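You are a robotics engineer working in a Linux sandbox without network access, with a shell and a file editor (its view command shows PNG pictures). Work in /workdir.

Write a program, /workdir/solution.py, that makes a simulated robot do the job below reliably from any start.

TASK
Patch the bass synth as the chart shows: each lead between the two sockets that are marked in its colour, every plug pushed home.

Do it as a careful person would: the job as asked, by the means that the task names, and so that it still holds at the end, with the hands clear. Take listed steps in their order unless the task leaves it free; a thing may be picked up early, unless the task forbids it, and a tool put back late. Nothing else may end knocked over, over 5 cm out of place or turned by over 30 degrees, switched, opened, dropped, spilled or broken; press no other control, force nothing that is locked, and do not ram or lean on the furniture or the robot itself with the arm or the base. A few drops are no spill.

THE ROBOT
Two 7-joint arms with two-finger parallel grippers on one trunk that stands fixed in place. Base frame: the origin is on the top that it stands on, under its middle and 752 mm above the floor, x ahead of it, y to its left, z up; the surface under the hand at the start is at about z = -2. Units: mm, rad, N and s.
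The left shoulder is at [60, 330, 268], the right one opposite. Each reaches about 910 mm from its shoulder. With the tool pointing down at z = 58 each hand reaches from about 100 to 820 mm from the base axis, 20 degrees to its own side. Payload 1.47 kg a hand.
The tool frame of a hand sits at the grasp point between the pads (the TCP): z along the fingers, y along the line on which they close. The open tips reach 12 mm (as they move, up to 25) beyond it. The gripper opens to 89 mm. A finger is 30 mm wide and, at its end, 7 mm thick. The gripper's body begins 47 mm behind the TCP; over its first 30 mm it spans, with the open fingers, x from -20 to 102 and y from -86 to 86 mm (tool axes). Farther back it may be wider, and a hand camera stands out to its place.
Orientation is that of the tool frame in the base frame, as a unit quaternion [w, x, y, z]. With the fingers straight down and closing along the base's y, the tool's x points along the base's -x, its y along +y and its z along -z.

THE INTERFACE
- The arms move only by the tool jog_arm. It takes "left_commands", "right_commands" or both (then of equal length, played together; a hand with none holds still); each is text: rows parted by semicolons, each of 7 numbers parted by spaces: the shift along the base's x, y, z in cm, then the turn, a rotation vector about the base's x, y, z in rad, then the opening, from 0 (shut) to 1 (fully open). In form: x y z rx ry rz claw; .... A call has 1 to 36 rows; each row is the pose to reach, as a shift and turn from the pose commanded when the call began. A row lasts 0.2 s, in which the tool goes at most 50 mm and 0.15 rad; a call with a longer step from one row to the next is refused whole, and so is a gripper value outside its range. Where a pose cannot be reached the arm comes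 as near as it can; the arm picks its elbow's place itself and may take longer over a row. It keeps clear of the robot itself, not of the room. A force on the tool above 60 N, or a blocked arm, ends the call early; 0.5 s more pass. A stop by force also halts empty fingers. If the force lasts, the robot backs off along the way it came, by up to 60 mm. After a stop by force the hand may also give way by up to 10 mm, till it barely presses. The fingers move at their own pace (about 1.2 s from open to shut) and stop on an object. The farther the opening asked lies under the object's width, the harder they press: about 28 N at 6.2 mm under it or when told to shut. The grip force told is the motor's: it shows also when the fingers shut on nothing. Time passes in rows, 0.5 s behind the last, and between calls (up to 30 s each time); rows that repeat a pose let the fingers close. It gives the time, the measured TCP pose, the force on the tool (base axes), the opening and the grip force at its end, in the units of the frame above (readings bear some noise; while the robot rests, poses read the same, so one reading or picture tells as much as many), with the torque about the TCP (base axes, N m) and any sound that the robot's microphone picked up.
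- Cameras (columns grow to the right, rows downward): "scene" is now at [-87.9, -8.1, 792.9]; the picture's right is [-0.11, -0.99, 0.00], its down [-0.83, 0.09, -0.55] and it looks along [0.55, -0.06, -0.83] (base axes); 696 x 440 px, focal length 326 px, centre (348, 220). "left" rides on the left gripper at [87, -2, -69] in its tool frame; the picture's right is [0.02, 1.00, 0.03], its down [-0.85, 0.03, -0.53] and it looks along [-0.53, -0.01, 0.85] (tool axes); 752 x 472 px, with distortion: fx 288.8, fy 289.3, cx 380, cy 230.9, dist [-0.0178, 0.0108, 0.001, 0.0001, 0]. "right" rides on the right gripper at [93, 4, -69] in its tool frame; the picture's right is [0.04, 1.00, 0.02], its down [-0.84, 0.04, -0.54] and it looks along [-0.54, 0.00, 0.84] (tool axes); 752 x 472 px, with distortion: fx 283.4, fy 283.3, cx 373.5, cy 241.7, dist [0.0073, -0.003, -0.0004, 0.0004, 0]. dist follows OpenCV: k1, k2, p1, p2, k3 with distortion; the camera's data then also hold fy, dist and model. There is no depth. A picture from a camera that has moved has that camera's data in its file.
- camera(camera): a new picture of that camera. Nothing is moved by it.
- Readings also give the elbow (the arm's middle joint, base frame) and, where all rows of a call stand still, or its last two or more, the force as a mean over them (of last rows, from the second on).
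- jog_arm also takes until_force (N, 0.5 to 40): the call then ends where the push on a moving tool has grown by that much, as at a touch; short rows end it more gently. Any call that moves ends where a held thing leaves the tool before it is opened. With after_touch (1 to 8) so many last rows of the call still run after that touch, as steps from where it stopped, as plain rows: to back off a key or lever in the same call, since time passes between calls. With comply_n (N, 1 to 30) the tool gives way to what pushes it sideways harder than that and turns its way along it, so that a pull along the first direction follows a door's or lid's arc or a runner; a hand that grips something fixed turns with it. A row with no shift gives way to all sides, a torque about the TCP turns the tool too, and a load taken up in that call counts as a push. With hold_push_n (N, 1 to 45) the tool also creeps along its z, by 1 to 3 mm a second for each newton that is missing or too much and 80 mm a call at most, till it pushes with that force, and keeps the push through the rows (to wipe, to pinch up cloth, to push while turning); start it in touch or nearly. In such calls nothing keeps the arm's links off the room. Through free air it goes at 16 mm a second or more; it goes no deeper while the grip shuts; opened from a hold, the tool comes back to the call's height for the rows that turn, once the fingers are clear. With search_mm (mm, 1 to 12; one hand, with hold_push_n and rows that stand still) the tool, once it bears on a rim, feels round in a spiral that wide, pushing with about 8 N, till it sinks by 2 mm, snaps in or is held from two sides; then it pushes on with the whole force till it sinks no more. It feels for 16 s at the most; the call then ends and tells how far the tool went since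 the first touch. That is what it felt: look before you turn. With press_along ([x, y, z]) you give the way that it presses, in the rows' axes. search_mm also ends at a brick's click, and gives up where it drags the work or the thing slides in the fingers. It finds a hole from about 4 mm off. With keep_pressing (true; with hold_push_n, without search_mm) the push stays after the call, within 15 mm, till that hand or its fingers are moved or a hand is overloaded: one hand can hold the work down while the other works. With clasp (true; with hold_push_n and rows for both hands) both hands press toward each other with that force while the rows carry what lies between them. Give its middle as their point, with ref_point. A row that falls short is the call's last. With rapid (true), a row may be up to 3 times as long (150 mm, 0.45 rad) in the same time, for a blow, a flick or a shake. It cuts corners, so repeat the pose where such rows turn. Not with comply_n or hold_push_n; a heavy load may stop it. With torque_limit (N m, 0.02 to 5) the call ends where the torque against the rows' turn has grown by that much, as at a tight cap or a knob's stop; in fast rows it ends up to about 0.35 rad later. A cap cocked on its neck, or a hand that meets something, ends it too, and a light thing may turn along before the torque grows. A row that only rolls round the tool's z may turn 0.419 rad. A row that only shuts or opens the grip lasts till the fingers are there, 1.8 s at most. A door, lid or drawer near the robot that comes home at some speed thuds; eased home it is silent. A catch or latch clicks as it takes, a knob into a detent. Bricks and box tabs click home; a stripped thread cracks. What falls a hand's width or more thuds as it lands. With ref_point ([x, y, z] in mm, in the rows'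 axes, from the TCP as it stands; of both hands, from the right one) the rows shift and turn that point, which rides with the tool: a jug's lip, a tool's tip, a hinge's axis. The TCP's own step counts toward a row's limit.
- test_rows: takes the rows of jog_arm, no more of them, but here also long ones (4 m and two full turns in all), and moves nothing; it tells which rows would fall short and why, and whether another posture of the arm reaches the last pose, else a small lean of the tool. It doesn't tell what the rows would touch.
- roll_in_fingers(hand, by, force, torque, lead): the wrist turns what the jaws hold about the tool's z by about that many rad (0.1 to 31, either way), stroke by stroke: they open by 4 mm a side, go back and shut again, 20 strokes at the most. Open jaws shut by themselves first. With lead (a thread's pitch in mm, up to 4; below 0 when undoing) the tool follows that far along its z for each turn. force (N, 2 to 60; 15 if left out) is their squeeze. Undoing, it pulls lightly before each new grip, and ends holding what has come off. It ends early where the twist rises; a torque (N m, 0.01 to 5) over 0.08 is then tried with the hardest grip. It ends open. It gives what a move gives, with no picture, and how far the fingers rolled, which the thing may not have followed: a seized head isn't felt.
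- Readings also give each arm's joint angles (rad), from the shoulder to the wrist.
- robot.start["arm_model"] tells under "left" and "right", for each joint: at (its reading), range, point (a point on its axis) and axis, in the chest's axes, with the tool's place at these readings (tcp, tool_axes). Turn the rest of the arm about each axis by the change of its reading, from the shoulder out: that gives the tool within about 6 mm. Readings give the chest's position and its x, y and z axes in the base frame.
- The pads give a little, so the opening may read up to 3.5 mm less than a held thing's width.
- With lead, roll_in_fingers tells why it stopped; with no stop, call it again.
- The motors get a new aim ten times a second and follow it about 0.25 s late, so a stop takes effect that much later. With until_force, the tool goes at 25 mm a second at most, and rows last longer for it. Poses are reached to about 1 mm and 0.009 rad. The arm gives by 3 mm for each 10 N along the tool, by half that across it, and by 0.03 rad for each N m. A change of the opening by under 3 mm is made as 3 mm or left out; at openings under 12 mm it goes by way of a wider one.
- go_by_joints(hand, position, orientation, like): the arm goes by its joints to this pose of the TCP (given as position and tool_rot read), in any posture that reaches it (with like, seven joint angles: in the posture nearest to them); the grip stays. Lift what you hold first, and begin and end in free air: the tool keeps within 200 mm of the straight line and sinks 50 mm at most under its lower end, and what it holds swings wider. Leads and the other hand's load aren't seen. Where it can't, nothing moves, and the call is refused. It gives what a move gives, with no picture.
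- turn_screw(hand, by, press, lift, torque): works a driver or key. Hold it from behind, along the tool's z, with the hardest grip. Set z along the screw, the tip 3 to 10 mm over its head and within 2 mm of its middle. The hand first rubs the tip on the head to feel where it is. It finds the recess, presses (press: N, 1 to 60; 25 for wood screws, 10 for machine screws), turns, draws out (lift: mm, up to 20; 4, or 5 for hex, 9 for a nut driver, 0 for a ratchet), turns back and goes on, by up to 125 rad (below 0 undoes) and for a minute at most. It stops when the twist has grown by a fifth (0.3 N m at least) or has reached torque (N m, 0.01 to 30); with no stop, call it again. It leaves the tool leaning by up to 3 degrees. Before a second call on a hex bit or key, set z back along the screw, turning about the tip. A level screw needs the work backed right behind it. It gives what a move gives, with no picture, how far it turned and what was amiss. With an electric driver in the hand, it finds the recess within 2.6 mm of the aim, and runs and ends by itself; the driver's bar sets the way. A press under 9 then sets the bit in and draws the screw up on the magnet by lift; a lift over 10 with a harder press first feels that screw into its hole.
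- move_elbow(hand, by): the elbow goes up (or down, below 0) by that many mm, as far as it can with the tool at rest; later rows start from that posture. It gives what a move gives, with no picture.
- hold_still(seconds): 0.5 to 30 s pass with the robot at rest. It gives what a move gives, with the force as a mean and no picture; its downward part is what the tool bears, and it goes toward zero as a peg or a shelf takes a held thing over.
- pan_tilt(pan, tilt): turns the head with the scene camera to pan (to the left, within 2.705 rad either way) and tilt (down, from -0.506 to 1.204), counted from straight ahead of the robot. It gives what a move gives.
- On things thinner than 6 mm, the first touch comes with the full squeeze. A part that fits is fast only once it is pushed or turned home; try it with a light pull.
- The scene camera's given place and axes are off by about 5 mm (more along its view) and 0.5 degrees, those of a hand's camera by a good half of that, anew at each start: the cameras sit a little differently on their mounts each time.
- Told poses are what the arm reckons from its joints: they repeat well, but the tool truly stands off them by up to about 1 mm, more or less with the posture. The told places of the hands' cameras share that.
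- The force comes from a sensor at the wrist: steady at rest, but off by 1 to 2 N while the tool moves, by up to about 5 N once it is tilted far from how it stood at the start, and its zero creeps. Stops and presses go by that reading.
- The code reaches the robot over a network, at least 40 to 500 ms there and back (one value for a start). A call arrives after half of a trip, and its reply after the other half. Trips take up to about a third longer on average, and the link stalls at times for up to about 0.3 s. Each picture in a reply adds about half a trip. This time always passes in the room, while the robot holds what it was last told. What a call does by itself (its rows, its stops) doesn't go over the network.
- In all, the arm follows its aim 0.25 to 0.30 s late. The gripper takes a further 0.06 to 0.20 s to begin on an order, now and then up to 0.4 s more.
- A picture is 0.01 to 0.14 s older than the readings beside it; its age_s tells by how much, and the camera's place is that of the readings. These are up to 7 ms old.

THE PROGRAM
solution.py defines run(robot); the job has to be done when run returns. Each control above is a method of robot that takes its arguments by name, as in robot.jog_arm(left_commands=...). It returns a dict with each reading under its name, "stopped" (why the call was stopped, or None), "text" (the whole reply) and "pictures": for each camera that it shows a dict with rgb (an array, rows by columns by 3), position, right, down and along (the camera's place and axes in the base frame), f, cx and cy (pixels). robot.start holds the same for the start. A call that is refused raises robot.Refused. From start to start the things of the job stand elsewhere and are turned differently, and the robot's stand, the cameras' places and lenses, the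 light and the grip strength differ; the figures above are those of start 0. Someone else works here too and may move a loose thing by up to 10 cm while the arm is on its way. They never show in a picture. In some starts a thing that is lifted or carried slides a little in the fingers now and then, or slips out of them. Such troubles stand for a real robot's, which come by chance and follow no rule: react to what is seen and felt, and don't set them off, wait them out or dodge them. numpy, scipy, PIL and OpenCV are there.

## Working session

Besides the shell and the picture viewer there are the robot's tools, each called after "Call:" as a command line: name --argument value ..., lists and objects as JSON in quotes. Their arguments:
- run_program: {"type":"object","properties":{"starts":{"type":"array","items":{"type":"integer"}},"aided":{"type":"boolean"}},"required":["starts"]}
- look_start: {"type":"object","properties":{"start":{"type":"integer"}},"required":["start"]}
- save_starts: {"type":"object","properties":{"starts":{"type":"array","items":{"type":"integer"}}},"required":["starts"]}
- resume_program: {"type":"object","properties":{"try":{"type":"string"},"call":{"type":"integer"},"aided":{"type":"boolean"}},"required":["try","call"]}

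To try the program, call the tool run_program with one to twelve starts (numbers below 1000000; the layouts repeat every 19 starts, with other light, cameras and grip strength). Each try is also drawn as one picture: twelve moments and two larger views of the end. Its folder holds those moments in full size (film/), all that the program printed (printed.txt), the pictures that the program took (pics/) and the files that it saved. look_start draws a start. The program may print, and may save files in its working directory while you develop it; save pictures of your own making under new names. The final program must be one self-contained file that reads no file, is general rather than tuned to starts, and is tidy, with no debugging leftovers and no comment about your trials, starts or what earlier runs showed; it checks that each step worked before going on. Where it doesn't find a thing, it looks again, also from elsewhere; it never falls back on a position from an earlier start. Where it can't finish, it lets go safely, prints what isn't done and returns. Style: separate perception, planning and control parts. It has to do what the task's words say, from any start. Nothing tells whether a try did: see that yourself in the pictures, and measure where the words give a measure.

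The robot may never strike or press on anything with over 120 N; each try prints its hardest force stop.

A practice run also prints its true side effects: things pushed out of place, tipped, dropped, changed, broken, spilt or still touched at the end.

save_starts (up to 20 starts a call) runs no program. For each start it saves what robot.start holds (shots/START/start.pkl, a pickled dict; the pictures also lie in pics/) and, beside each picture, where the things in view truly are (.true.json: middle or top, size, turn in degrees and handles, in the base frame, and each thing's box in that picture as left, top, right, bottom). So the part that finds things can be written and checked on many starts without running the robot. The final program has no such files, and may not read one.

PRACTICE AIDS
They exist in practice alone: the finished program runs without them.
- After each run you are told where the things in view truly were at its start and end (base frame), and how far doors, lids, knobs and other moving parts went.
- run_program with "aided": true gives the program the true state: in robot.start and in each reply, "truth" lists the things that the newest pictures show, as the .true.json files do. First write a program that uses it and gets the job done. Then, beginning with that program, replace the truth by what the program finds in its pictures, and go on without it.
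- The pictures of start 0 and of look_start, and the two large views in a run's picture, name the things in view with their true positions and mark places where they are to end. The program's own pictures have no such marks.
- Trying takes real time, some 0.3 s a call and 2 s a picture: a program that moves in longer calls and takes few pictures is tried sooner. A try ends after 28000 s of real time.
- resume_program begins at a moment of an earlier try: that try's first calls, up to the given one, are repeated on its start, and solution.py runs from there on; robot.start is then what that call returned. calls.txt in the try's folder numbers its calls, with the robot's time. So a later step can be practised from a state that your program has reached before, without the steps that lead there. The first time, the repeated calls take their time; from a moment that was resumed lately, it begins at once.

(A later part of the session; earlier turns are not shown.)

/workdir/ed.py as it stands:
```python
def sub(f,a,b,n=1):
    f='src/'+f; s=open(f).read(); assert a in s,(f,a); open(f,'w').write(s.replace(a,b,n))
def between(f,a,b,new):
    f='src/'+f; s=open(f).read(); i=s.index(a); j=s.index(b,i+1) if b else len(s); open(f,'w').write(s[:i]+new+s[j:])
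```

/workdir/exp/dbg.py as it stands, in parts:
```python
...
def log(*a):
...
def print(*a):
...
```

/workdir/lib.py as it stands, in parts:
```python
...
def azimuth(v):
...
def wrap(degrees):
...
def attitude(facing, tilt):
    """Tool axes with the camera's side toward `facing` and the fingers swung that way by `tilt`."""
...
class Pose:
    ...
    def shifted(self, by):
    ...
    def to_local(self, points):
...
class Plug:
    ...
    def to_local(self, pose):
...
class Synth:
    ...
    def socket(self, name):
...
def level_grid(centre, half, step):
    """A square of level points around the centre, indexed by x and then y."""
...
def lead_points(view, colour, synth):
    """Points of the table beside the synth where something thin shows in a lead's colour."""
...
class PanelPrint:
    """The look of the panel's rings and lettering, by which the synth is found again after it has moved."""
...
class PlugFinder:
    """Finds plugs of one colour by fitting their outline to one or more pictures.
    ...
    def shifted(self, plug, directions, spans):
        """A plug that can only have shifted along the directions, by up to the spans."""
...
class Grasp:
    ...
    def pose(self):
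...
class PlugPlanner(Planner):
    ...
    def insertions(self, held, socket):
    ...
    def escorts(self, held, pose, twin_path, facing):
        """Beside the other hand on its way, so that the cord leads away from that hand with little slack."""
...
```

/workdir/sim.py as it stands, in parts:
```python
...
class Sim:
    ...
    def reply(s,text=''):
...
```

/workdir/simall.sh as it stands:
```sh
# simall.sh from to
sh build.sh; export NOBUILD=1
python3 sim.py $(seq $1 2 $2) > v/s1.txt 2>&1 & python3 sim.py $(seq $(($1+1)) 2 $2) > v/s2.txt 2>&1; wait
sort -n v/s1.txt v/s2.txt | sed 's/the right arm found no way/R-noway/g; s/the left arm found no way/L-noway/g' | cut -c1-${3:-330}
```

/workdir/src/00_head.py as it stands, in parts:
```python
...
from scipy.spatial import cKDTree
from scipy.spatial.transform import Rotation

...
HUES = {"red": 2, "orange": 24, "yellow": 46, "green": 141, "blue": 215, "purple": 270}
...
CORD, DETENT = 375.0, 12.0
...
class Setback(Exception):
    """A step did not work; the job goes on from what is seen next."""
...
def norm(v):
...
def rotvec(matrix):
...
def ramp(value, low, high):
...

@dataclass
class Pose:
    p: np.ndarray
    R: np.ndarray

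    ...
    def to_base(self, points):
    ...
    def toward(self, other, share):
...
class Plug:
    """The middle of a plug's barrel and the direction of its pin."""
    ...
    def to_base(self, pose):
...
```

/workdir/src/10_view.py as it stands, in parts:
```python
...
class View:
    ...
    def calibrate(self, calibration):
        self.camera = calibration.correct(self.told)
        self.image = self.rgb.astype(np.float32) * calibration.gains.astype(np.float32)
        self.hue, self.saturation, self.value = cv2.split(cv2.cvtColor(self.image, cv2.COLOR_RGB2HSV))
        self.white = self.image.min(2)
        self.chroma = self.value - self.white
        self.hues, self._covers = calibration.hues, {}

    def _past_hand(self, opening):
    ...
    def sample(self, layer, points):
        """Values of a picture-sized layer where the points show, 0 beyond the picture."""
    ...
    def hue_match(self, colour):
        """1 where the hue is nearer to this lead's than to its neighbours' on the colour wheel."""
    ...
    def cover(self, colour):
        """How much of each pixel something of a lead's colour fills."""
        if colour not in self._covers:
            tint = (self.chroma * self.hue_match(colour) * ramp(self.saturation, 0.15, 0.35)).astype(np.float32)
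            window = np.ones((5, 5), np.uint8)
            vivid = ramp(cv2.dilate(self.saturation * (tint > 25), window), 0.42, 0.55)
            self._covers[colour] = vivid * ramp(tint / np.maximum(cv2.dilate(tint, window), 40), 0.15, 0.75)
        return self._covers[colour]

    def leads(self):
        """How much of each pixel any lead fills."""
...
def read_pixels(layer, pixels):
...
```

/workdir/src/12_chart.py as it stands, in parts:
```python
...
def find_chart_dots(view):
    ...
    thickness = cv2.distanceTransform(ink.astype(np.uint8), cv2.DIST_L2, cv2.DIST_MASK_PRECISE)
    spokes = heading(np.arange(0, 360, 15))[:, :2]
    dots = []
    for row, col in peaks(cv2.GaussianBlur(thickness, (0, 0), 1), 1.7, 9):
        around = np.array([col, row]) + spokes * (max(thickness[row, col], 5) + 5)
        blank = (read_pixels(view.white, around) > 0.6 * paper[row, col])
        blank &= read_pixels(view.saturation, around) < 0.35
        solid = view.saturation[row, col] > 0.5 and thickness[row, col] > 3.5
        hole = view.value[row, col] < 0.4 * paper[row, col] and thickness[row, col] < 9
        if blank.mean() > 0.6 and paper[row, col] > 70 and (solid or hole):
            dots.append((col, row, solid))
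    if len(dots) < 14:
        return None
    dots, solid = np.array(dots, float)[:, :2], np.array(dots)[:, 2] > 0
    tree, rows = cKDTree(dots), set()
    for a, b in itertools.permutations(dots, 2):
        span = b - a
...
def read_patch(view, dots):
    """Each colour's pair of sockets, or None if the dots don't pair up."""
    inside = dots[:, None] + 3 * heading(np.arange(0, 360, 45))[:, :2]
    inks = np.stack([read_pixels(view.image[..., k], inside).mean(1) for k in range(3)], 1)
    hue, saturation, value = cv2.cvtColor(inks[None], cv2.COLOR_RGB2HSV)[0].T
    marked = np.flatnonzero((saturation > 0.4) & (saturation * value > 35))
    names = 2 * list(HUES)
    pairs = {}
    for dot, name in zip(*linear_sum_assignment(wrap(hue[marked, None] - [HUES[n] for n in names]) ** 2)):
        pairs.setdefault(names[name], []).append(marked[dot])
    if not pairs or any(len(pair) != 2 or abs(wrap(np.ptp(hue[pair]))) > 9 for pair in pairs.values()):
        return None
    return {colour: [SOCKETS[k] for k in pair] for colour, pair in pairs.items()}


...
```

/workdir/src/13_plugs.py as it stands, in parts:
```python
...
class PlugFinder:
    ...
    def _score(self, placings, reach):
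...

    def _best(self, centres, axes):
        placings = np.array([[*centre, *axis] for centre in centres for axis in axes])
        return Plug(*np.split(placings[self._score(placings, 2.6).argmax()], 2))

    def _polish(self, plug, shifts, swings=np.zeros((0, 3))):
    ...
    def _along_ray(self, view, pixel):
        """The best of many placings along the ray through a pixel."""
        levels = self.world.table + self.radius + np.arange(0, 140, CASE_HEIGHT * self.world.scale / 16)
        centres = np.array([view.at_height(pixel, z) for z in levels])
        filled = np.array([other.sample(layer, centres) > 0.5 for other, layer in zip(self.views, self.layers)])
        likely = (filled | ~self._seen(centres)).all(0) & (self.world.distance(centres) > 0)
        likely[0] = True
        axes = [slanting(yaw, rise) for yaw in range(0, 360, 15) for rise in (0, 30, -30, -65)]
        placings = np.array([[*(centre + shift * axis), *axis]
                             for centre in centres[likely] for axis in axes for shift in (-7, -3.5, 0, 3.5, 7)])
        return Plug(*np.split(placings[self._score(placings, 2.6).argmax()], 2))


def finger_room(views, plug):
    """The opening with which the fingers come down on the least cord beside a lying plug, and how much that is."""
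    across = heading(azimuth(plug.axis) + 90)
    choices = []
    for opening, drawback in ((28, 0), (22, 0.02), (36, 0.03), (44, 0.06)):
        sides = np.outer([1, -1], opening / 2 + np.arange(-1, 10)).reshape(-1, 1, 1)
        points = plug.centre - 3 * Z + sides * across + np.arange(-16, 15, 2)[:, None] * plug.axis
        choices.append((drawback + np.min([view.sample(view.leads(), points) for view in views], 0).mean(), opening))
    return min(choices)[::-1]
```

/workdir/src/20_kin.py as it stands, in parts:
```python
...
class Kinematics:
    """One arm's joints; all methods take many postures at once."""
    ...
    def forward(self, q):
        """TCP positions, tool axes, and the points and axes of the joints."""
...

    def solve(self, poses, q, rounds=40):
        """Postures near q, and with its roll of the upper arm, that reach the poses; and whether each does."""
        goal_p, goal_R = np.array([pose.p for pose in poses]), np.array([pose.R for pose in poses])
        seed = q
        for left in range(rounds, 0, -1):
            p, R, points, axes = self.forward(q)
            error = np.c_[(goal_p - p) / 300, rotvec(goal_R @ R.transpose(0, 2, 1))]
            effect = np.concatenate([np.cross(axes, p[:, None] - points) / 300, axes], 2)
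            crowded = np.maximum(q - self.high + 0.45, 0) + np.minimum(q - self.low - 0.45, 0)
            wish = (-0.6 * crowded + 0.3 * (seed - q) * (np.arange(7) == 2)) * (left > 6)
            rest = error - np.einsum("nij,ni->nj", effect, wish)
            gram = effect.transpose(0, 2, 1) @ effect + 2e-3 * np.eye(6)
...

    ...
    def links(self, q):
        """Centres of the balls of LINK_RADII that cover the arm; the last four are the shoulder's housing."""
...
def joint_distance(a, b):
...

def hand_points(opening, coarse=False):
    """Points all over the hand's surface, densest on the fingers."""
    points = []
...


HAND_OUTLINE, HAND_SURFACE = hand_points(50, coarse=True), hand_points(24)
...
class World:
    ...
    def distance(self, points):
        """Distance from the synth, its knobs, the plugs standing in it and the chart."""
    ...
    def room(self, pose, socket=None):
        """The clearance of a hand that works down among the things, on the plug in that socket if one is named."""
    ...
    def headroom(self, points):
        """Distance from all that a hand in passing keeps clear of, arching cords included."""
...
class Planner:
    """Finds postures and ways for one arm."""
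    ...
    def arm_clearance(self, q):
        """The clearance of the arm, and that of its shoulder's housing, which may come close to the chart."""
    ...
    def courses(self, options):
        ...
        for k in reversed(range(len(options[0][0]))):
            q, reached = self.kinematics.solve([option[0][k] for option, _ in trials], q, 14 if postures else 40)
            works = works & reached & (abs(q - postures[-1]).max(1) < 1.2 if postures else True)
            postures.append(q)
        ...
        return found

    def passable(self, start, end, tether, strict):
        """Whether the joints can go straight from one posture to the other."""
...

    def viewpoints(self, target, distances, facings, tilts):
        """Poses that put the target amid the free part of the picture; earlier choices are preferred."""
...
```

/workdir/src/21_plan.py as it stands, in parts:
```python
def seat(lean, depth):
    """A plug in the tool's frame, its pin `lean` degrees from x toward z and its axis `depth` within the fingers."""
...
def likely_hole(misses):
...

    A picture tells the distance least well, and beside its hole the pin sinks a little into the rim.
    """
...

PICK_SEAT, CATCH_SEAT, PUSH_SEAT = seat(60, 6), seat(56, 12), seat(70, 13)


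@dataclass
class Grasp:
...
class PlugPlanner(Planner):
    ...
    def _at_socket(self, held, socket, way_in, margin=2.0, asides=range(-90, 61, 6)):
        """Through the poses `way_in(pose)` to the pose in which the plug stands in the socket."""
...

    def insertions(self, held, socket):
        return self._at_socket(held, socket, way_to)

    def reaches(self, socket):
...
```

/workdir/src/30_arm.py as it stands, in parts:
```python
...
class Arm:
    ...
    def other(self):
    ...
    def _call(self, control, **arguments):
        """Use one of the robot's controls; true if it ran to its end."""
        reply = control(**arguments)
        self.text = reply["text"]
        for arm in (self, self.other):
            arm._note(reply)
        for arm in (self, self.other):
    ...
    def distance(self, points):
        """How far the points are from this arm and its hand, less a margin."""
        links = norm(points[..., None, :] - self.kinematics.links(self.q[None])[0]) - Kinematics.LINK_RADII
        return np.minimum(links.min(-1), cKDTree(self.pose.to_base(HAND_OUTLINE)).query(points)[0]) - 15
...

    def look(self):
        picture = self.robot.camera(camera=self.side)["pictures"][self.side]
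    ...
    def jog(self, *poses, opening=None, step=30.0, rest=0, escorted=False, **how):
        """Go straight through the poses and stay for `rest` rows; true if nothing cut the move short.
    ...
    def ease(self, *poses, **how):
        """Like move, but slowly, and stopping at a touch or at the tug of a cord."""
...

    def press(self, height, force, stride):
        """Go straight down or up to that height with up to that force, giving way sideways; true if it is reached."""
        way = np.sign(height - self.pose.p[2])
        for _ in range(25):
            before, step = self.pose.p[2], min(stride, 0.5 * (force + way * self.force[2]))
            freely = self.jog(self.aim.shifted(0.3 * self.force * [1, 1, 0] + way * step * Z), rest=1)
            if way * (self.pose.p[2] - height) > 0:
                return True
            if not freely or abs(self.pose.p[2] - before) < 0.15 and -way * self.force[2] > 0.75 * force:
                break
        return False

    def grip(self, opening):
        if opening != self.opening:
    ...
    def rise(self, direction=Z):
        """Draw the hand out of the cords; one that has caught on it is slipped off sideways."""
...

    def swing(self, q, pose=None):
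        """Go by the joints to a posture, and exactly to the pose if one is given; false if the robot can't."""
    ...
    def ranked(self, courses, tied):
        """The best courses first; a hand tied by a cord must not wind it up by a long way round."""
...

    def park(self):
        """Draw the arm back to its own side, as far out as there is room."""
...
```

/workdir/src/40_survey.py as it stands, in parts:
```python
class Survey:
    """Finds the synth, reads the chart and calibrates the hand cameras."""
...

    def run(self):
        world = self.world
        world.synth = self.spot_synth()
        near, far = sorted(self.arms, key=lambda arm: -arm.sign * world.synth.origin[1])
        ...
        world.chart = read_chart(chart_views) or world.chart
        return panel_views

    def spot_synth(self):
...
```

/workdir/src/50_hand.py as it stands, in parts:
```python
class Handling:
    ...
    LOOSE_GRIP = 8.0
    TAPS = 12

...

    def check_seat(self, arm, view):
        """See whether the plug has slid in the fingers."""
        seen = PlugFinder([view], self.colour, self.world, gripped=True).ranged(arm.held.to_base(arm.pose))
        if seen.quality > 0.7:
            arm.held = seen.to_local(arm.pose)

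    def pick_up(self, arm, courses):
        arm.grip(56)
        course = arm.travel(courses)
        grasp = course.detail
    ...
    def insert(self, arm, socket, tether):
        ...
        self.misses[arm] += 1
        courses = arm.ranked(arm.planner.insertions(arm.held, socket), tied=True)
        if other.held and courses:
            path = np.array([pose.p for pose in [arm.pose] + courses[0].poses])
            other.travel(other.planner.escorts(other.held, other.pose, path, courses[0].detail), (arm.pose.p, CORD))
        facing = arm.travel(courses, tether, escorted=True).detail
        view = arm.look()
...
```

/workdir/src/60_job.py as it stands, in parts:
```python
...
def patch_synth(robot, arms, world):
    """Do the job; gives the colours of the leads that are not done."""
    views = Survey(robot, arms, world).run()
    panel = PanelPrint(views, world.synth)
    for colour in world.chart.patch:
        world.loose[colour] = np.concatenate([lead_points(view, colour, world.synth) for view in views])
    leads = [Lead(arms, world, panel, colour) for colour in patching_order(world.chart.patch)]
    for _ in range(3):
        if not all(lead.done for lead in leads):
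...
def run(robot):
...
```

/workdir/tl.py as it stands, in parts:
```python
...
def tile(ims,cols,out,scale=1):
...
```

```bash
cd /workdir && cat > e.py <<'EOF'
from ed import *
# ---- memory
sub('10_view.py','''        self.image = self.rgb.astype(np.float32) * calibration.gains.astype(np.float32)
        self.hue, self.saturation, self.value = cv2.split(cv2.cvtColor(self.image, cv2.COLOR_RGB2HSV))
        self.white = self.image.min(2)
        self.chroma = self.value - self.white
        self.hues, self._covers = calibration.hues, {}
''','''        self.gains, self.hues = calibration.gains.astype(np.float32), calibration.hues
        self.hue, self.saturation, value = cv2.split(cv2.cvtColor(self.rgb * self.gains, cv2.COLOR_RGB2HSV))
        self.chroma = self.saturation * value
        self.white = value - self.chroma
''')
between('10_view.py','''        if colour not in self._covers:''','''

@dataclass
class Calibration''','''        tint = (self.chroma * self.hue_match(colour) * ramp(self.saturation, 0.15, 0.35)).astype(np.float32)
        window = np.ones((5, 5), np.uint8)
        vivid = ramp(cv2.dilate(self.saturation * (tint > 25), window), 0.42, 0.55)
        return vivid * ramp(tint / np.maximum(cv2.dilate(tint, window), 40), 0.15, 0.75)
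''')
sub('12_chart.py','hole = view.value[row, col] < 0.4','hole = view.white[row, col] + view.chroma[row, col] < 0.4')
sub('12_chart.py','inks = np.stack([read_pixels(view.image[..., k], inside).mean(1) for k in range(3)], 1)','inks = np.stack([read_pixels(view.rgb[..., k], inside).mean(1) for k in range(3)], 1) * view.gains')
sub('13_plugs.py','''    choices = []
    for opening''','''    leads, choices = [np.max([view.cover(colour) for colour in HUES], 0) for view in views], []
    for opening''')
sub('13_plugs.py','''        choices.append((drawback + np.min([view.sample(view.leads(), points) for view in views], 0).mean(), opening))
''','''        covered = np.min([view.sample(layer, points) for view, layer in zip(views, leads)], 0)
        choices.append((drawback + covered.mean(), opening))
''')
sub('13_plugs.py','''    def _best(self, centres, axes):
        placings = np.array([[*centre, *axis] for centre in centres for axis in axes])
        return Plug(*np.split(placings[self._score(placings, 2.6).argmax()], 2))
''','''    def _best(self, centres, axes, slides=(0,)):
        placings = np.concatenate([np.c_[centres + slide * axis, np.tile(axis, (len(centres), 1))]
                                   for axis in axes for slide in slides])
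        scores = [self._score(part, 2.6) for part in np.array_split(placings, 1 + len(placings) // 2000)]
        return Plug(*np.split(placings[np.concatenate(scores).argmax()], 2))
''')
sub('13_plugs.py','''        placings = np.array([[*(centre + shift * axis), *axis]
                             for centre in centres[likely] for axis in axes for shift in (-7, -3.5, 0, 3.5, 7)])
        return Plug(*np.split(placings[self._score(placings, 2.6).argmax()], 2))
''','''        return self._best(centres[likely], axes, (-7, -3.5, 0, 3.5, 7))
''')
sub('40_survey.py','''        return panel_views
''','''        for colour in world.chart.patch:
            world.loose[colour] = np.concatenate([lead_points(view, colour, world.synth) for view in panel_views])
        return PanelPrint(panel_views, world.synth)
''')
sub('40_survey.py','''    def run(self):
''','''    def run(self):
        """Fill in what is known of the world; gives the look of the panel."""
''')
sub('60_job.py','''    views = Survey(robot, arms, world).run()
    panel = PanelPrint(views, world.synth)
    for colour in world.chart.patch:
        world.loose[colour] = np.concatenate([lead_points(view, colour, world.synth) for view in views])
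''','''    panel = Survey(robot, arms, world).run()
''')
sub('00_head.py','from scipy.spatial.transform','from scipy.spatial.distance import cdist\nfrom scipy.spatial.transform')
between('30_arm.py','''        links = norm(points[..., None, :]''','''    def look(self)''','''        links = cdist(points.reshape(-1, 3), self.kinematics.links(self.q[None])[0]) - Kinematics.LINK_RADII
        hand = cKDTree(self.pose.to_base(HAND_OUTLINE)).query(points, distance_upper_bound=200)[0]
        return np.minimum(links.min(1).reshape(hand.shape), hand) - 15

''')
# ---- planning
sub('20_kin.py','''    def solve(self, poses, q, rounds=40):
        """Postures near q, and with its roll of the upper arm, that reach the poses; and whether each does."""
''','''    def solve(self, poses, q, rounds=40, relax=True):
        """Postures near q that reach the poses, and whether each does.

        To relax is to keep q's roll of the upper arm and shun the joints' ends, which a jogged arm does not do.
        """
''')
sub('20_kin.py','* (left > 6)','* (relax and left > 6)')
sub('20_kin.py','''            q, reached = self.kinematics.solve([option[0][k] for option, _ in trials], q, 14 if postures else 40)
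''','''            poses = [option[0][k] for option, _ in trials]
            q, reached = self.kinematics.solve(poses, q, 10 if postures else 40, relax=not postures)
''')
between('20_kin.py','''    def passable(''','''    def viewpoints(''','''    def risk(self, postures, tether):
        """What speaks against going straight through the postures; a tether (point, length) limits the way."""
        world = self.world
        q = np.concatenate([np.linspace(a, b, 4 + int(joint_distance(a, b) / 0.18))
                            for a, b in zip(postures, postures[1:])])
        p, R, _, _ = self.kinematics.forward(q)
        hand = HAND_OUTLINE @ R.transpose(0, 2, 1) + p[:, None]
        clearance, housing = self.arm_clearance(q)
        solids = [clearance, world.distance(hand), hand[..., 2] - world.table, self.other_arm.distance(hand)]
        if any(shortfall(room, 8) > 2 for room in solids):
            return np.inf
        risk = sum(shortfall(room, 25) for room in solids) / 8
        risk += shortfall(housing, 0) / 2 + shortfall(world.headroom(hand), 15) / 8
        if world.hanging is not None:
            risk += shortfall(norm((hand - world.hanging)[..., :2]), 70) / 5
        if tether is not None:
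            winding = norm(rotvec(R[1:] @ R[:-1].transpose(0, 2, 1))).sum()
            risk += shortfall(tether[1] - norm(p - tether[0]), 0) / 8 + 5 * max(winding - 2.8, 0)
        return risk

    def detours(self, start, end, count):
        """Ways from one posture to another with that many stops: over the straight way, or off it at random."""
        if not count:
            return [[start, end]]
        between = np.linspace(start, end, 5)[[[2], [1, 3], [0, 2, 4]][count - 1]]
        p, R, _, _ = self.kinematics.forward(between)
        line = np.linspace(*self.kinematics.forward(np.array([start, end]))[0], 5)[[[2], [1, 3], [0, 2, 4]][count - 1]]
        choices = [self.kinematics.solve(list(map(Pose, places + lift * Z, R)), between, 16)[0]
                   for lift in (0, 40, 90, 160) for places in (line, p)]
        aside = np.random.default_rng(count).normal(0, 0.4, (12, 1, 7))
        choices += list(np.clip(between + aside, self.kinematics.low + 0.2, self.kinematics.high - 0.2))
        return [[start, *stops, end] for stops in choices if stops[:, 3].min() > 0.5]

    @staticmethod
    def effort(course, way, tether):
        """The cost of a course with the way to it; a hand tied by a cord must not go a long way round."""
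        return course.cost + (0.8 if tether else 0.3) * sum(map(joint_distance, way, way[1:]))

    def best_way(self, start, courses, tether):
        """The best of the courses for an arm in that posture, and the postures that lead to it."""
        courses = sorted(courses, key=lambda course: self.effort(course, [start, course.first], tether))
        best, least = (None, []), np.inf
        for count, course in itertools.product(range(4), courses[:10]):
            if self.effort(course, [start, course.first], tether) + 0.4 * count < least:
                for way in self.detours(start, course.first, count):
                    cost = self.effort(course, way, tether) + 0.4 * count
                    if cost < least and (cost := cost + self.risk(way, tether)) < least:
                        best, least = (course, way), cost
        return best

''')
sub('20_kin.py','''def hand_points(''','''def shortfall(room, wanted):
    """By how much a way has less room than is wanted and than it has at its ends; each row is one step."""
    least = room.reshape(len(room), -1).min(1)
    return max(min(wanted, least[0], least[-1]) - least.min(), 0)


def hand_points(''')
between('30_arm.py','''    def swing(''','''    def park(''','''    def swing(self, q, pose):
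        """Go by the joints to the pose in that posture; false if the robot can't."""
        x, y, z, w = Rotation.from_matrix(pose.R).as_quat().tolist()
        try:
            done = self._call(self.robot.go_by_joints, hand=self.side, position=pose.p.tolist(),
                              orientation=[w, x, y, z], like=q.tolist())
        except self.robot.Refused:
            return False
        self.aim, self.parked = self.pose, False
        return done

    def glide(self, q, pose, escorted=False):
        """Like swing, but gently enough for a lead in the fingers."""
        start = self.pose
        if self.ease(*self.kinematics.poses(np.linspace(self.q, q, 4)[1:-1]), pose, escorted=escorted):
            if abs(q - self.q).max() > 0.3:
                self.swing(q, pose)
            return True
        if "out of reach" in self.text:
            return False
        self.ease(start.toward(self.pose, max(1 - 30 / (1 + norm(start.p - self.pose.p)), 0)), escorted=escorted)
        raise Setback("the lead has caught on something")

    def travel(self, courses, tether=None, **how):
        """Go to the beginning of the best of the courses that can be reached, and return that one."""
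        if not self.held:
            self.rise()
        go, strides = (self.glide, np.full(7, 0.8)) if self.held else (self.swing, np.r_[np.full(6, 0.95), 7])
        for _ in range(4):
            course, way = self.planner.best_way(self.q, courses, tether)
            if course is None:
                break
            stops = np.concatenate([np.linspace(a, b, 2 + int(max(abs(b - a) / strides)))[1:]
                                    for a, b in zip(way, way[1:])])
            poses = self.kinematics.poses(stops)[:-1] + course.poses[:1]
            if all(go(q, pose, **how) for q, pose in zip(stops, poses)):
                return course
            courses = [other for other in courses if other is not course]
        raise Setback(f"the {self.side} arm found no way")

''')
sub('20_kin.py','''    def solve(self''','''    def poses(self, q):
        return list(map(Pose, *self.forward(q)[:2]))

    def solve(self''')
sub('50_hand.py','''        courses = arm.ranked(arm.planner.insertions(arm.held, socket), tied=True)
        if other.held and courses:
            path = np.array([pose.p for pose in [arm.pose] + courses[0].poses])
            other.travel(other.planner.escorts(other.held, other.pose, path, courses[0].detail), (arm.pose.p, CORD))
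''','''        courses = arm.planner.insertions(arm.held, socket)
        if other.held and courses:
            tether = arm.pose.p, CORD
            best = min(courses, key=lambda course: Planner.effort(course, [arm.q, course.first], tether))
            path = np.array([pose.p for pose in [arm.pose] + best.poses])
            other.travel(other.planner.escorts(other.held, other.pose, path, best.detail), tether)
''')
EOF
python3 e.py; sh simall.sh 0 18
```

```text
0 OK 308c 1060s cpu13 107MB
1 OK 315c 1081s cpu14 109MB
2 OK 344c 1154s cpu17 110MB y:setdown=-1@set_down r:setdown=-1@set_down
3 OK 314c 1079s cpu19 111MB
4 OK 332c 1158s cpu21 115MB y:hand=-1@pick_up y:setdown=-1@set_down
5 OK 320c 1094s cpu13 112MB
6 OK 313c 1122s cpu19 118MB b:housing=-6@insert
7 OK 316c 1097s cpu13 115MB
8 OK 311c 1098s cpu16 121MB g:housing=-12@back_out o:housing=-18@plug_in
9 OK 307c 1066s cpu14 116MB
10 OK 315c 1087s cpu15 121MB
11 OK 320c 1080s cpu17 116MB
12 OK 310c 1106s cpu14 121MB
13 OK 323c 1062s cpu15 118MB [purple:R-noway@hand_over]x2
14 OK 305c 1064s cpu15 121MB
15 OK 314c 1053s cpu15 120MB
16 OK 342c 1130s cpu34 132MB p:housing=-9@rise r:housing=-10@find_loose_plug r:setdown=-1@set_down
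17 OK 328c 1134s cpu13 121MB y:setdown=-1@set_down
18 OK 314c 1103s cpu12 132MB
```

```bash
cd /workdir && cat t19.py; python3 t19.py 1 runs/017_* 2>&1 | cut -c1-260 | head -60
```

```text
# tap statistics: misses (along camera, across, depth) and found place, relative to the aimed touching pose
import re,sys,numpy as np,pickle,glob
np.set_printoptions(suppress=True,precision=1,linewidth=220)
R=[]
for d in sys.argv[2:]:
    L=open(d+'/log.txt').read().split('\n'); cur=None
    for l in L:
        m=re.match(r'   pic (v\d+_insert)',l)
        if m: x=pickle.load(open(f'{d}/{m.group(1)}.pkl','rb')); name=m.group(1)
        if l.startswith('====='): col=l.split()[1]
        m=re.match(r'#(\d+) [\d.]+ (\w) (\S+) (\[.*?\])',l)
        if not m: continue
        who=m.group(3); p=np.array(eval(m.group(4)))
        if who.startswith('feel_for'):
            if cur is None:
                b=x['tool'][1][:,0].copy(); b[2]=0; b/=np.linalg.norm(b); A=np.array([b,x['tool'][1][:,1],[0,0,-1]])
                cur=dict(o=p-np.array([-2,0,-4])@A,A=A,m=[],name=d[5:]+'/'+name,col=col,last=None,lean=np.degrees(np.arcsin(x['held'][1][2])))
                cur['o'][2]=(cur['o'][2]+prev[2]-8)/2
            if cur['last'] is not None: cur['m'].append(cur['last']); cur['last']=None
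        elif who.startswith('press<feel'): cur['last']=cur['A']@(p-cur['o'])
        elif cur: R.append(cur); cur=None
        prev=p
pickle.dump(R,open('v/taps.pkl','wb'))
print(np.bincount([len(r['m']) for r in R]))
for r in R:
    if len(r['m'])>=int(sys.argv[1]): print(r['name'],r['col'][0],'%.0f'%r['lean'],'found',r['last'],'misses',' '.join(str(m) for m in r['m']))
[75  6 24  3  2  0  0  0  0  0  0  1  4]
017_start191/v0079_insert y 56 found [ 1.2 -0.3  6. ] misses [-1.6  0.3  0.5]
017_start191/v0228_insert p 60 found [-7.8  1.9  4.8] misses [-2.5  0.1  1.1] [-1.1  0.7  1. ] [-3.7  1.9  1.1] [2.2 0.4 1.1]
017_start191/v0366_insert g 60 found [-4.4 -0.2  5.2] misses [-3.   0.3  1.7] [-0.8 -0.5  0.7]
017_start191/v0444_insert o 56 found [0.1 0.  5.4] misses [-1.1 -0.3  1.6] [-3.2  0.7  0.5]
017_start191/v0679_insert r 56 found [0.1 0.4 6.5] misses [-2.1  0.   0.8]
017_start196/v0165_insert p 56 found [-5.1  0.5  7.3] misses [-2.9 -0.   1.5] [-0.8  0.2  0.5]
017_start196/v0214_insert p 60 found [-6.3 -0.1  5.9] misses [-1.9 -0.2  0.5] [ 0.7 -0.3  0.6]
017_start196/v0296_insert g 56 found [-10.8  -0.4   6.1] misses [-2.2 -0.2  0.7] [-0.   0.1  1. ] [-5.2  0.2  0.7] [ 2.6 -0.8  0.7]
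017_start196/v0545_insert r 60 found [ 6.3 -1.7  5.2] misses [-2.3  0.1 -4. ] [-4.4 -0.2 -3.8] [-0.4  0.5 -3.8] [ 1.2 -0.6 -4. ] [-6.8  0.3 -3.9] [ 4.4 -0.5 -3.6] [-9.3 -0.5 -3.6] [-2.8 -2.3 -3.9] [-6.5 -3.5 -3.9] [ 3.1  2.3 -4. ] [ 6.3 -1.  -2.3]
017_start198/v1006_insert b 60 found [4.  0.3 5.8] misses [-2.3 -0.1  1. ] [0.1 0.2 1.2] [ 3.  -0.   2.5]
017_start198/v1134_insert r 56 found [ 0.1 -0.1  5.9] misses [-1.9  0.1  2.7] [-3.4  0.4  1.5]
017_start199/v0545_insert p 60 found [-6.3  0.8  6.2] misses [-2.1  0.3  1.2] [1.  1.1 1.1]
017_start199/v0773_insert o 60 found [-6.9  0.8  6.1] misses [-2.7  0.   0.4] [-0.5 -0.1  0.4]
017_start199/v0997_insert r 60 found [-5.4 -0.6  5.8] misses [-2.2 -0.4  0.6] [0.1 0.3 0.5]
017_start202/v0357_insert g 60 found [-5.4  0.   4.9] misses [-2.8  0.3  1.2] [-1.1 -0.2  0.8]
017_start202/v0440_insert o 56 found [ 0.5 -0.6  7.1] misses [-1.2  0.1  1.4] [-3.9  1.   0.1]
017_start202/v0686_insert r 56 found [0.3 0.8 5.7] misses [-1.3  0.1  1.1] [-3.3  0.7 -0.2]
017_start203/v0195_insert p 60 found [-5.3  0.3  5.7] misses [-1.8 -0.2  0.7] [-4.9 -0.3  1.7]
017_start203/v0277_insert g 56 found [-4.   1.2  7.2] misses [-2.5 -0.4  0.6] [-0.2  0.1  0.1]
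017_start203/v0325_insert g 60 found [-1.5  1.   5.2] misses [-2.5  0.5  2.2]
017_start203/v0398_insert o 56 found [1.6 0.1 6. ] misses [-1.7 -0.2 -0.3]
017_start203/v0504_insert b 56 found [-6.3  0.6  6.4] misses [-2.5  0.1  0.2] [0.6 0.4 0.1]
017_start203/v0678_insert r 56 found None misses [-2.3 -0.7 -2.5] [ 0.7  0.3 -2.9] [-4.1  0.3  4.3] [-5.5 -0.3 -1.5] [-3.   0.4 -1.2] [ 2.8  0.3 -2.6] [-1.4  0.9 -2.7] [-4.1  0.4  4.4] [-4.3  0.7  3.8] [-4.6  0.7  3.7] [-5.1  0.6  3.8] [-4.9  0.8  3.7]
017_start203/v0779_insert r 56 found [-8.6  0.1  5.6] misses [-2.  -0.5  0.7] [-4.7 -1.5  0.8] [ 2.  -1.   0.9]
017_start205/v0583_insert o 56 found [ 2.3 -0.3  7. ] misses [-1.9  0.3 -0.2] [1.  0.4 1.2]
017_start205/v0631_insert o 60 found [0.6 0.2 7.1] misses [-1.9 -0.1 -0.5]
017_start205/v0879_insert r 56 found [ 1.3 -0.7  5.3] misses [-1.5 -0.3 -0.7] [-4.6 -0.9 -0.7]
017_start206/v0061_insert y 56 found [-0.6  0.4  5.6] misses [-1.5  0.1  1.7] [-3.1  0.1  0.5]
017_start206/v0214_insert p 60 found [-4.2  0.8  6.7] misses [-2.3  0.1  1.8] [-1.  -0.   0.8]
017_start206/v0297_insert g 56 found [-4.2  0.3  5.8] misses [-2.7  0.1  1.1] [-0.1  0.1 -0.2]
017_start206/v0344_insert g 60 found [-5.1  0.   5.7] misses [-3.   0.4  1.4] [-1.5  0.3  0.9]
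017_start206/v0554_insert b 60 found [-4.1  0.7  5.1] misses [-2.4  0.4  1.7] [-0.9  0.3  0.7]
017_start206/v0639_insert r 56 found [0.8 0.1 5.4] misses [-1.5  0.6  0.2] [-5.   0.3 -0.1]
017_start207/v0187_insert p 56 found [-4.3  0.3  6.4] misses [-2.2 -0.2  1.4] [ 0.1 -0.   0.7]
017_start207/v0338_insert g 56 found [-4.2  0.4  5.6] misses [-2.5  0.4  2.5] [-1.7  0.6  2.6] [-0.5  0.   0.9]
017_start207/v0565_insert b 56 found [-4.1  0.4  7.5] misses [-2.5  0.1  2.3] [-0.1  0.5  0.5]
017_start208/v0374_insert o 56 found [0.6 0.3 5.4] misses [-2.   0.1  0.5]
017_start208/v0627_insert r 60 found None misses [-1.9  0.1 -3.8] [ 0.6  0.1 -3.8] [-4.9  0.  -4. ] [ 2.6  0.7 -4. ] [-7.4  0.7 -3.8] [ 5.6  0.2 -3.8] [-2.2 -1.5 -3.8] [-1.1  2.5 -3.8] [ 2.4 -2.2 -3.9] [-10.7  -0.1  -3.8] [-6.1 -2.7 -3.7] [-4.6  3.9 -3.8]
017_start208/v0696_insert r 60 found None misses [-2.   0.1 -4.2] [ 0.6  0.2 -3.9] [-4.8  0.5 -4.1] [ 2.3  0.8 -4.1] [-8.2  0.7 -4.2] [-1.8 -1.5 -4. ] [ 5.  -0.5 -4.1] [-6.2 -2.  -4.2] [-2.1  2.4 -4.1] [ 2.3 -1.6 -4.2] [-11.5   0.1  -4.1] [ 7.2  0.3 -4.2]
017_start208/v0765_insert r 60 found None misses [-2.   0.1 -4. ] [-5.2 -0.4 -4. ] [-0.5 -0.  -4.2] [ 1.8 -0.5 -3.9] [-8.4 -0.1 -4.1] [-3.5 -1.1 -4.1] [ 4.8 -0.8 -4. ] [-4.9  2.  -3.8] [-1.1 -3.2 -4. ] [-11.9  -0.3  -3.9] [ 2.3  2.3 -4.2] [-7.3 -2.5 -4. ]
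```

```bash
cd /workdir && cat t17.py; python3 t17.py runs/017_start208 runs/017_start203 2>&1 | cut -c1-200 | head -60
```

```text
# seat checks vs truth
from off import *
rows=[]
for d in sys.argv[1:]:
    col={}; c=None
    for l in open(d+'/log.txt'):
        if l.startswith('====='): c=l.split()[1]
        if l.startswith('   pic'): col[l.split()[1]]=c
    for f in sorted(glob.glob(d+'/v*_insert.pkl')+glob.glob(d+'/v*_hand_over.pkl')+glob.glob(d+'/v*_catch.pkl')):
        x=pickle.load(open(f,'rb'))
        if not x['held']: continue
        c=col[f.split('/')[-1][:-4]]; v=load(f); w=world_of(v); held=Plug(*x['held'])
        t=[t for t in x['truth'] or [] if 'plug' in t['name'] and norm(t['centre']-v.tool.p)<50]
        seen=PlugFinder([v],c,w,gripped=True).ranged(held.to_base(v.tool)).to_local(v.tool)
        A=np.array([held.axis,np.cross(Y,held.axis),Y])
        tc=A@(v.tool.to_local(np.array(t[0]['centre'],float))-9*w.scale*held.axis-held.centre) if t else np.full(3,np.nan)
        sc=A@(seen.centre-held.centre)
        rows.append((f,c,tc,sc,seen.quality))
        if seen.quality<0.8 or norm(sc-tc)>4 or norm(tc)>4 or norm(sc)>4: print(f[5:-4],c[0],'depth %.0f'%depth_of(held),'true',tc,'seen',sc,'q%.2f'%seen.quality)
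print(len(rows)); pickle.dump(rows,open('v/seats.pkl','wb'))
017_start208/v0627_insert r depth 5 true [-0.3  0.9  0.1] seen [-4.6 13.7  0.2] q0.83
017_start208/v0696_insert r depth 19 true [  4.8 -12.1  -0.1] seen [-0.   2.3 -0.1] q0.83
017_start208/v0765_insert r depth 21 true [  4.2 -14.6  -0.2] seen [-0.4 -0.2 -0.6] q0.82
017_start203/v0270_catch g depth 9 true [-1.6  4.5 -0.1] seen [-0.1  0.5 -0.1] q0.93
017_start203/v0779_insert r depth 4 true [2.  2.9 1. ] seen [ 3.4 -2.7  0.3] q0.90
53
```

```bash
cd /workdir && cat > t23.py <<'EOF'
# sink: depth reached below the last 'insert' pose (touching+8), calls, final force
import re,sys,numpy as np
out=[]
for d in sys.argv[1:]:
    top=None; cur=[]
    for l in open(d+'/log.txt'):
        m=re.match(r'#(\d+) [\d.]+ (\w) (\S+) (\[.*?\]) F (\[.*?\])',l)
        if not m: continue
        who=m.group(3); p=eval(m.group(4)); f=eval(m.group(5))
        if 'sink' in who: cur.append((top-8-p[2],f[2]))
        elif cur: out.append((d[5:],m.group(1),len(cur),round(cur[-1][0],1),max(c[1] for c in cur))); cur=[]
        if who=='insert': top=p[2]
print(len(out),np.percentile([o[3] for o in out],[0,5,25,50,100]))
for o in out:
    if o[3]<16 or o[2]>8: print(o)
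EOF
python3 t23.py runs/016_* runs/017_*
```

```text
111 [ 8.3 15.1 16.5 17.8 21.4]
('017_start191', '131', 3, 15.6, 3.8)
('017_start196', '339', 9, 19.7, 15.1)
('017_start196', '627', 9, 17.0, 13.7)
('017_start198', '665', 9, 8.3, 12.8)
('017_start198', '773', 3, 15.9, 3.4)
('017_start199', '576', 10, 15.4, 13.8)
('017_start199', '804', 11, 14.7, 15.5)
('017_start199', '1029', 13, 13.9, 14.2)
('017_start203', '106', 3, 15.9, 5.9)
('017_start203', '172', 3, 15.0, 3.6)
('017_start203', '343', 3, 15.2, 2.5)
('017_start203', '533', 9, 14.5, 13.4)
('017_start205', '265', 10, 14.5, 14.2)
('017_start206', '583', 9, 18.6, 13.2)
('017_start206', '705', 7, 15.6, 18.8)
```

```bash
cd /workdir && cat > e.py <<'EOF'
from ed import *
between('21_plan.py','''    A picture tells the distance least well''','''PICK_SEAT, CATCH''','''    A picture tells the distance least well; a plug farther from the camera also hangs lower, and beside its hole
    the pin sinks a little into the rim.
    """
    places = level_grid(np.zeros(3), 18, 0.5)[..., :2]
    apart = norm(places[..., None, :] - misses[:, :2])
    misfit = misses[:, 2] - 1.5 * ramp(apart, 3.3, 2) + 0.23 * places[..., :1]
    shared = misfit.sum(-1) / max(len(misses), 1)
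    odds = np.prod((0.01 + ramp(apart, 0.7, 2.2)) / (1 + ((misfit - shared[..., None]) / 0.5) ** 2), -1)
    odds /= (1 + (shared / 1.2) ** 2) ** 2 * (1 + norm((places - [-2, 0]) / [4.5, 1.6]) ** 2) ** 2.5
    return places.reshape(-1, 2)[ndimage.gaussian_filter(odds, 2).argmax()]


''')
sub('21_plan.py','''PICK_SEAT, CATCH_SEAT, PUSH_SEAT = seat(60, 6), seat(56, 12), seat(70, 13)
''','''PICK_SEAT, CATCH_SEAT, PUSH_SEAT = seat(60, 6), seat(56, 12), seat(70, 13)
# Each of these leaves more room than the one before between the hand's back and the cord of a hanging plug.
CATCH_SEATS = [CATCH_SEAT, seat(54, 10), seat(52.5, 8)]
''')
sub('21_plan.py','''    def insertions(self, held, socket):
        return self._at_socket(held, socket, way_to)
''','''    def insertions(self, held, socket, partner):
        """Down to the socket, best with the hand turned away from the cord's arch toward the partner socket."""
        courses = self._at_socket(held, socket, way_to)
        if partner in self.world.filled:
            arch = azimuth(self.world.synth.socket(partner) - self.world.synth.socket(socket))
            for course in courses:
                course.cost += 4 * ramp(abs(wrap(course.detail - arch)), 85, 40)
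        return courses

    def crossings(self, held, pose, partner):
        """Past the front of the partner socket to its far side, the way round that takes the cord's twist out."""
        synth = self.world.synth
        return self.courses([([Pose(synth.socket(partner) + [ahead, -self.sign * beyond, 290] - R @ held.centre, R)],
                              -beyond / 50, None)
                             for ahead in (100, 140) for beyond in (20, 60)
                             for R in (pose.R, attitude(-60 * self.sign, 45), attitude(-80 * self.sign, 30))])
''')
sub('30_arm.py','''        self.text = reply["text"]
''','''        self.text = reply["text"]
        self.snapped = "heard: snap" in self.text
''')
between('30_arm.py','''    def press(''','''    def grip(''','''    def press(self, height, force, stride):
        """Go straight down or up with up to that force, giving way sideways; true if the height or a snap ends it."""
        way = np.sign(height - self.pose.p[2])
        for _ in range(25):
            before, step = self.pose.p[2], min(stride, 0.5 * (force + way * self.force[2]))
            freely = self.jog(self.aim.shifted(0.3 * self.force * [1, 1, 0] + way * step * Z), rest=1)
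            if way * (self.pose.p[2] - height) > 0 or self.snapped:
                return True
            if not freely or abs(self.pose.p[2] - before) < 0.15 and -way * self.force[2] > 0.75 * force:
                break
        return False

''')
sub('50_hand.py','TAPS = 12','TAPS = 20')
between('50_hand.py','''    def check_seat(''','''    def pick_up(''','''    def check_seat(self, arm, view):
        """See whether the plug has slid along its axis in the fingers."""
        plug = arm.held.to_base(arm.pose)
        seen = PlugFinder([view], self.colour, self.world, gripped=True).shifted(plug, [plug.axis, arm.pose.R[:, 1]],
                                                                                 [12, 3])
        if seen.quality > 0.7:
            arm.held = seen.to_local(arm.pose)

''')
EOF
python3 e.py; grep -h -o "heard: [^']*" runs/01[5-7]*/log.txt | sort | uniq -c; sed -n '/^#7[0-9] /,/^#115 /p' runs/017_start191/log.txt | cut -c1-200 | head -70
```

```text
      4 heard: pop
    182 heard: snap
     13 heard: thud
      2 heard: thud, thud
      1 heard: thud, thud, thud, thud
#71 162.1 l catch<hand_over [443.0, 64.9, 310.8] F [0.0, -0.1, -0.1] w 50.1 other [508.0, 106.0, 706.7] [0.4, -2.6, 3.2]   
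#72 164.8 l catch<hand_over [488.2, 66.8, 310.5] F [0.1, 0.2, -0.3] w 50.1 other [508.0, 106.0, 706.6] [0.5, -2.6, 3.2]   
   pic v0073_catch 164.8
   > shifted [-1.1  0.2] q0.99
#74 167.4 l grip<pinch<close_on [488.1, 66.8, 310.5] F [0.0, -0.1, 0.1] w 13.7 other [508.0, 106.0, 706.6] [0.4, -2.7, 3.3]   
   pic v0075_catch 167.4
   > shifted [-0.7  0.5] q0.93
   pic v0076_hand_over 167.4
   > shifted [-0.3  0.1] q0.93
#77 181.2 r glide [633.6, -79.2, 576.0] F [0.4, -2.8, 3.7] w 13.7  {'until_force': 4.0} 
   > travel = Course(cost 0.0 None q [ 0.2 -0.   0.   1.6  1.3  0.9 -1.4] z [ 0.5  0.8 -0.3])
#78 185.8 l glide [466.3, 3.3, 249.9] F [0.0, 0.1, -0.3] w 13.7 other [611.7, -141.7, 516.1] [0.3, -2.5, 3.5]  {'until_force': 4.0} 
   > travel = Course(cost 0.0 170.17 q [ 0.7 -0.1  0.1  2.3 -0.6  0.5 -2.1] z [ 0.6 -0.1 -0.8])
   pic v0079_insert 185.8
   > shifted [ 0.2 -0.7] q0.85
   > locate = [Synth([526.5  33.5  52.6] -9.8) 0.93]
#80 193.7 l insert [525.2, -6.3, 116.1] F [-0.1, 0.2, -0.4] w 13.7 other [671.1, -151.1, 381.0] [0.3, -2.6, 3.7]  {'until_force': 4.0} 
#81 195.5 l feel_for_hole<insert [528.3, -6.9, 112.4] F [0.3, -0.1, -0.5] w 13.7 other [671.1, -151.2, 381.2] [0.3, -2.7, 3.7]   
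#82 196.8 l press<feel_for_hole<insert [528.1, -6.9, 109.8] F [0.1, 0.1, -0.3] w 13.7 other [671.1, -151.2, 381.3] [0.3, -2.6, 3.8]   
#83 198.1 l press<feel_for_hole<insert [528.4, -6.9, 109.1] F [0.3, 0.2, -0.3] w 13.7 other [671.1, -151.2, 381.3] [0.2, -2.6, 3.8]   
#84 199.4 l press<feel_for_hole<insert [528.0, -7.2, 107.8] F [-0.4, 0.5, 2.2] w 13.7 other [671.1, -151.2, 381.3] [0.1, -2.6, 3.8]   
#85 200.8 l press<feel_for_hole<insert [528.0, -6.5, 107.8] F [0.5, -0.8, 2.5] w 13.7 other [671.1, -151.2, 381.3] [0.1, -2.6, 3.8]   
#86 202.2 l feel_for_hole<insert [528.4, -6.0, 110.8] F [0.0, 0.0, -0.4] w 13.7 other [671.1, -151.2, 381.3] [0.3, -2.4, 3.7]   
#87 203.7 l feel_for_hole<insert [525.5, -6.7, 111.9] F [0.0, 0.5, 0.0] w 13.7 other [671.1, -151.2, 381.3] [0.3, -2.4, 3.8]   
#88 205.0 l press<feel_for_hole<insert [525.3, -6.7, 109.7] F [-0.1, 0.1, 0.0] w 13.7 other [671.1, -151.2, 381.3] [0.3, -2.5, 3.8]   
#89 206.4 l press<feel_for_hole<insert [525.3, -6.8, 107.6] F [0.1, 0.3, -0.2] w 13.7 other [671.1, -151.2, 381.3] [0.3, -2.6, 3.7]   
#90 207.7 l press<feel_for_hole<insert [525.4, -6.9, 106.4] F [0.1, 0.2, -0.3] w 13.7 other [671.1, -151.2, 381.3] [0.3, -2.5, 3.7]   
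#91 209.0 l press<feel_for_hole<insert [525.2, -6.6, 103.9] F [-0.2, 0.7, -0.3] w 13.7 other [671.1, -151.2, 381.3] [0.2, -2.6, 3.8]   
#92 210.3 l press<feel_for_hole<insert [525.1, -6.6, 102.2] F [-0.1, 0.8, -0.1] w 13.7 other [671.1, -151.2, 381.3] [0.2, -2.5, 3.7]   
#93 211.7 l press<sink<insert [525.3, -6.4, 98.8] F [0.1, 0.2, 0.2] w 13.7 M [0.0, 0.03, -0.01] other [671.1, -151.2, 381.3] [0.3, -2.5, 3.8]   
#94 213.0 l press<sink<insert [525.3, -6.3, 94.8] F [0.2, 0.4, 0.8] w 13.7 M [-0.04, -0.07, -0.03] other [671.1, -151.2, 381.3] [0.2, -2.5, 3.8]   
#95 214.3 l press<sink<insert [525.2, -6.4, 91.3] F [-0.2, 0.4, 1.4] w 13.7 M [0.0, -0.08, 0.01] other [671.1, -151.2, 381.3] [0.1, -2.4, 3.8]   
#96 215.4 l insert [525.3, -6.4, 91.3] F [0.6, 0.3, 0.3] w 13.7 other [671.1, -151.2, 381.3] [0.3, -2.3, 3.8]   
#97 217.0 l grip<let_go<insert [525.3, -6.3, 92.0] F [-0.2, 0.4, -0.1] w 21.6 other [671.1, -151.2, 381.3] [0.2, -2.4, 3.7]   
#98 218.8 l take_hold<push_home [538.7, -8.7, 97.3] F [-0.2, 0.3, -0.1] w 21.6 other [671.1, -151.2, 381.3] [0.2, -2.4, 3.8]   
   pic v0099_take_hold 218.8
   > shifted [ 4.  -0.6] q0.99
   > gap_under  [1 2] = 13.04
#100 221.2 l grip<take_hold<push_home [538.5, -8.7, 97.3] F [0.2, 0.1, -0.3] w 13.7 other [671.1, -151.2, 381.3] [0.3, -2.4, 3.8]   
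#101 222.5 l press<push_home [538.3, -8.4, 96.5] F [-1.5, 1.4, 3.2] w 13.7 other [671.1, -151.2, 381.3] [0.2, -2.5, 3.8]   
#102 223.8 l press<push_home [538.2, -8.4, 94.5] F [-4.3, 3.2, 7.7] w 13.7 other [671.1, -151.2, 381.4] [0.3, -2.5, 3.9]   
#103 225.2 l press<push_home [538.0, -8.4, 90.7] F [-0.3, 0.9, 5.0] w 13.7 other [671.1, -151.2, 381.3] [0.3, -2.5, 3.8]   
#104 226.4 l press<push_home [538.0, -8.1, 86.6] F [-0.3, 0.5, 4.9] w 13.7 other [671.1, -151.2, 381.3] [0.3, -2.4, 3.7]   
#105 227.7 l press<push_home [537.9, -8.0, 84.8] F [-1.2, 1.6, 7.1] w 13.7 other [671.1, -151.2, 381.3] [0.2, -2.4, 3.7]   ['heard: snap']
#106 229.1 l press<push_home [537.9, -8.0, 84.8] F [-3.3, 3.8, 12.1] w 13.7 other [671.1, -151.2, 381.4] [0.3, -2.4, 3.7]   
#107 230.4 l press<push_home [537.7, -7.9, 84.7] F [-3.8, 3.4, 16.5] w 13.7 other [671.0, -151.2, 381.5] [0.3, -2.4, 3.8]   
#108 231.8 l press<push_home [537.6, -7.8, 84.7] F [-4.6, 4.3, 20.7] w 13.7 other [671.0, -151.2, 381.5] [0.2, -2.5, 3.8]   
#109 233.1 l press<push_home [537.5, -7.6, 84.5] F [-4.4, 3.4, 24.8] w 13.7 other [670.8, -150.9, 381.7] [0.2, -2.5, 3.8]   
#110 234.4 l press<push_home [537.4, -7.6, 84.5] F [-5.0, 4.3, 29.5] w 13.7 other [670.8, -150.9, 381.7] [0.2, -2.4, 3.8]   
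#111 236.2 l push_home [537.4, -7.7, 84.7] F [0.3, 0.3, 0.3] w 13.7 other [670.9, -150.8, 381.4] [0.2, -2.4, 3.8]   
#112 238.1 l grip<let_go<push_home [537.4, -7.6, 84.6] F [0.4, 0.2, -0.2] w 21.6 other [670.9, -150.9, 381.4] [0.2, -2.4, 3.7]   
   pic v0113_push_home 238.1
   > shifted [-8.5 -0.7] q0.99
   > gap_under  [1 2] = 0.50
#114 240.5 l back_out [517.5, -4.3, 92.2] F [-0.5, 0.2, -0.2] w 21.6 other [670.9, -150.9, 381.3] [0.2, -2.4, 3.8]  {'until_force': 4.0} 
#115 248.7 l rise [451.9, 10.0, 259.0] F [-0.2, 0.1, -0.3] w 21.6 M [0.0, -0.05, -0.01] other [670.9, -150.9, 381.3] [0.1, -2.4, 3.9]  {'until_force': 4.0} 
```

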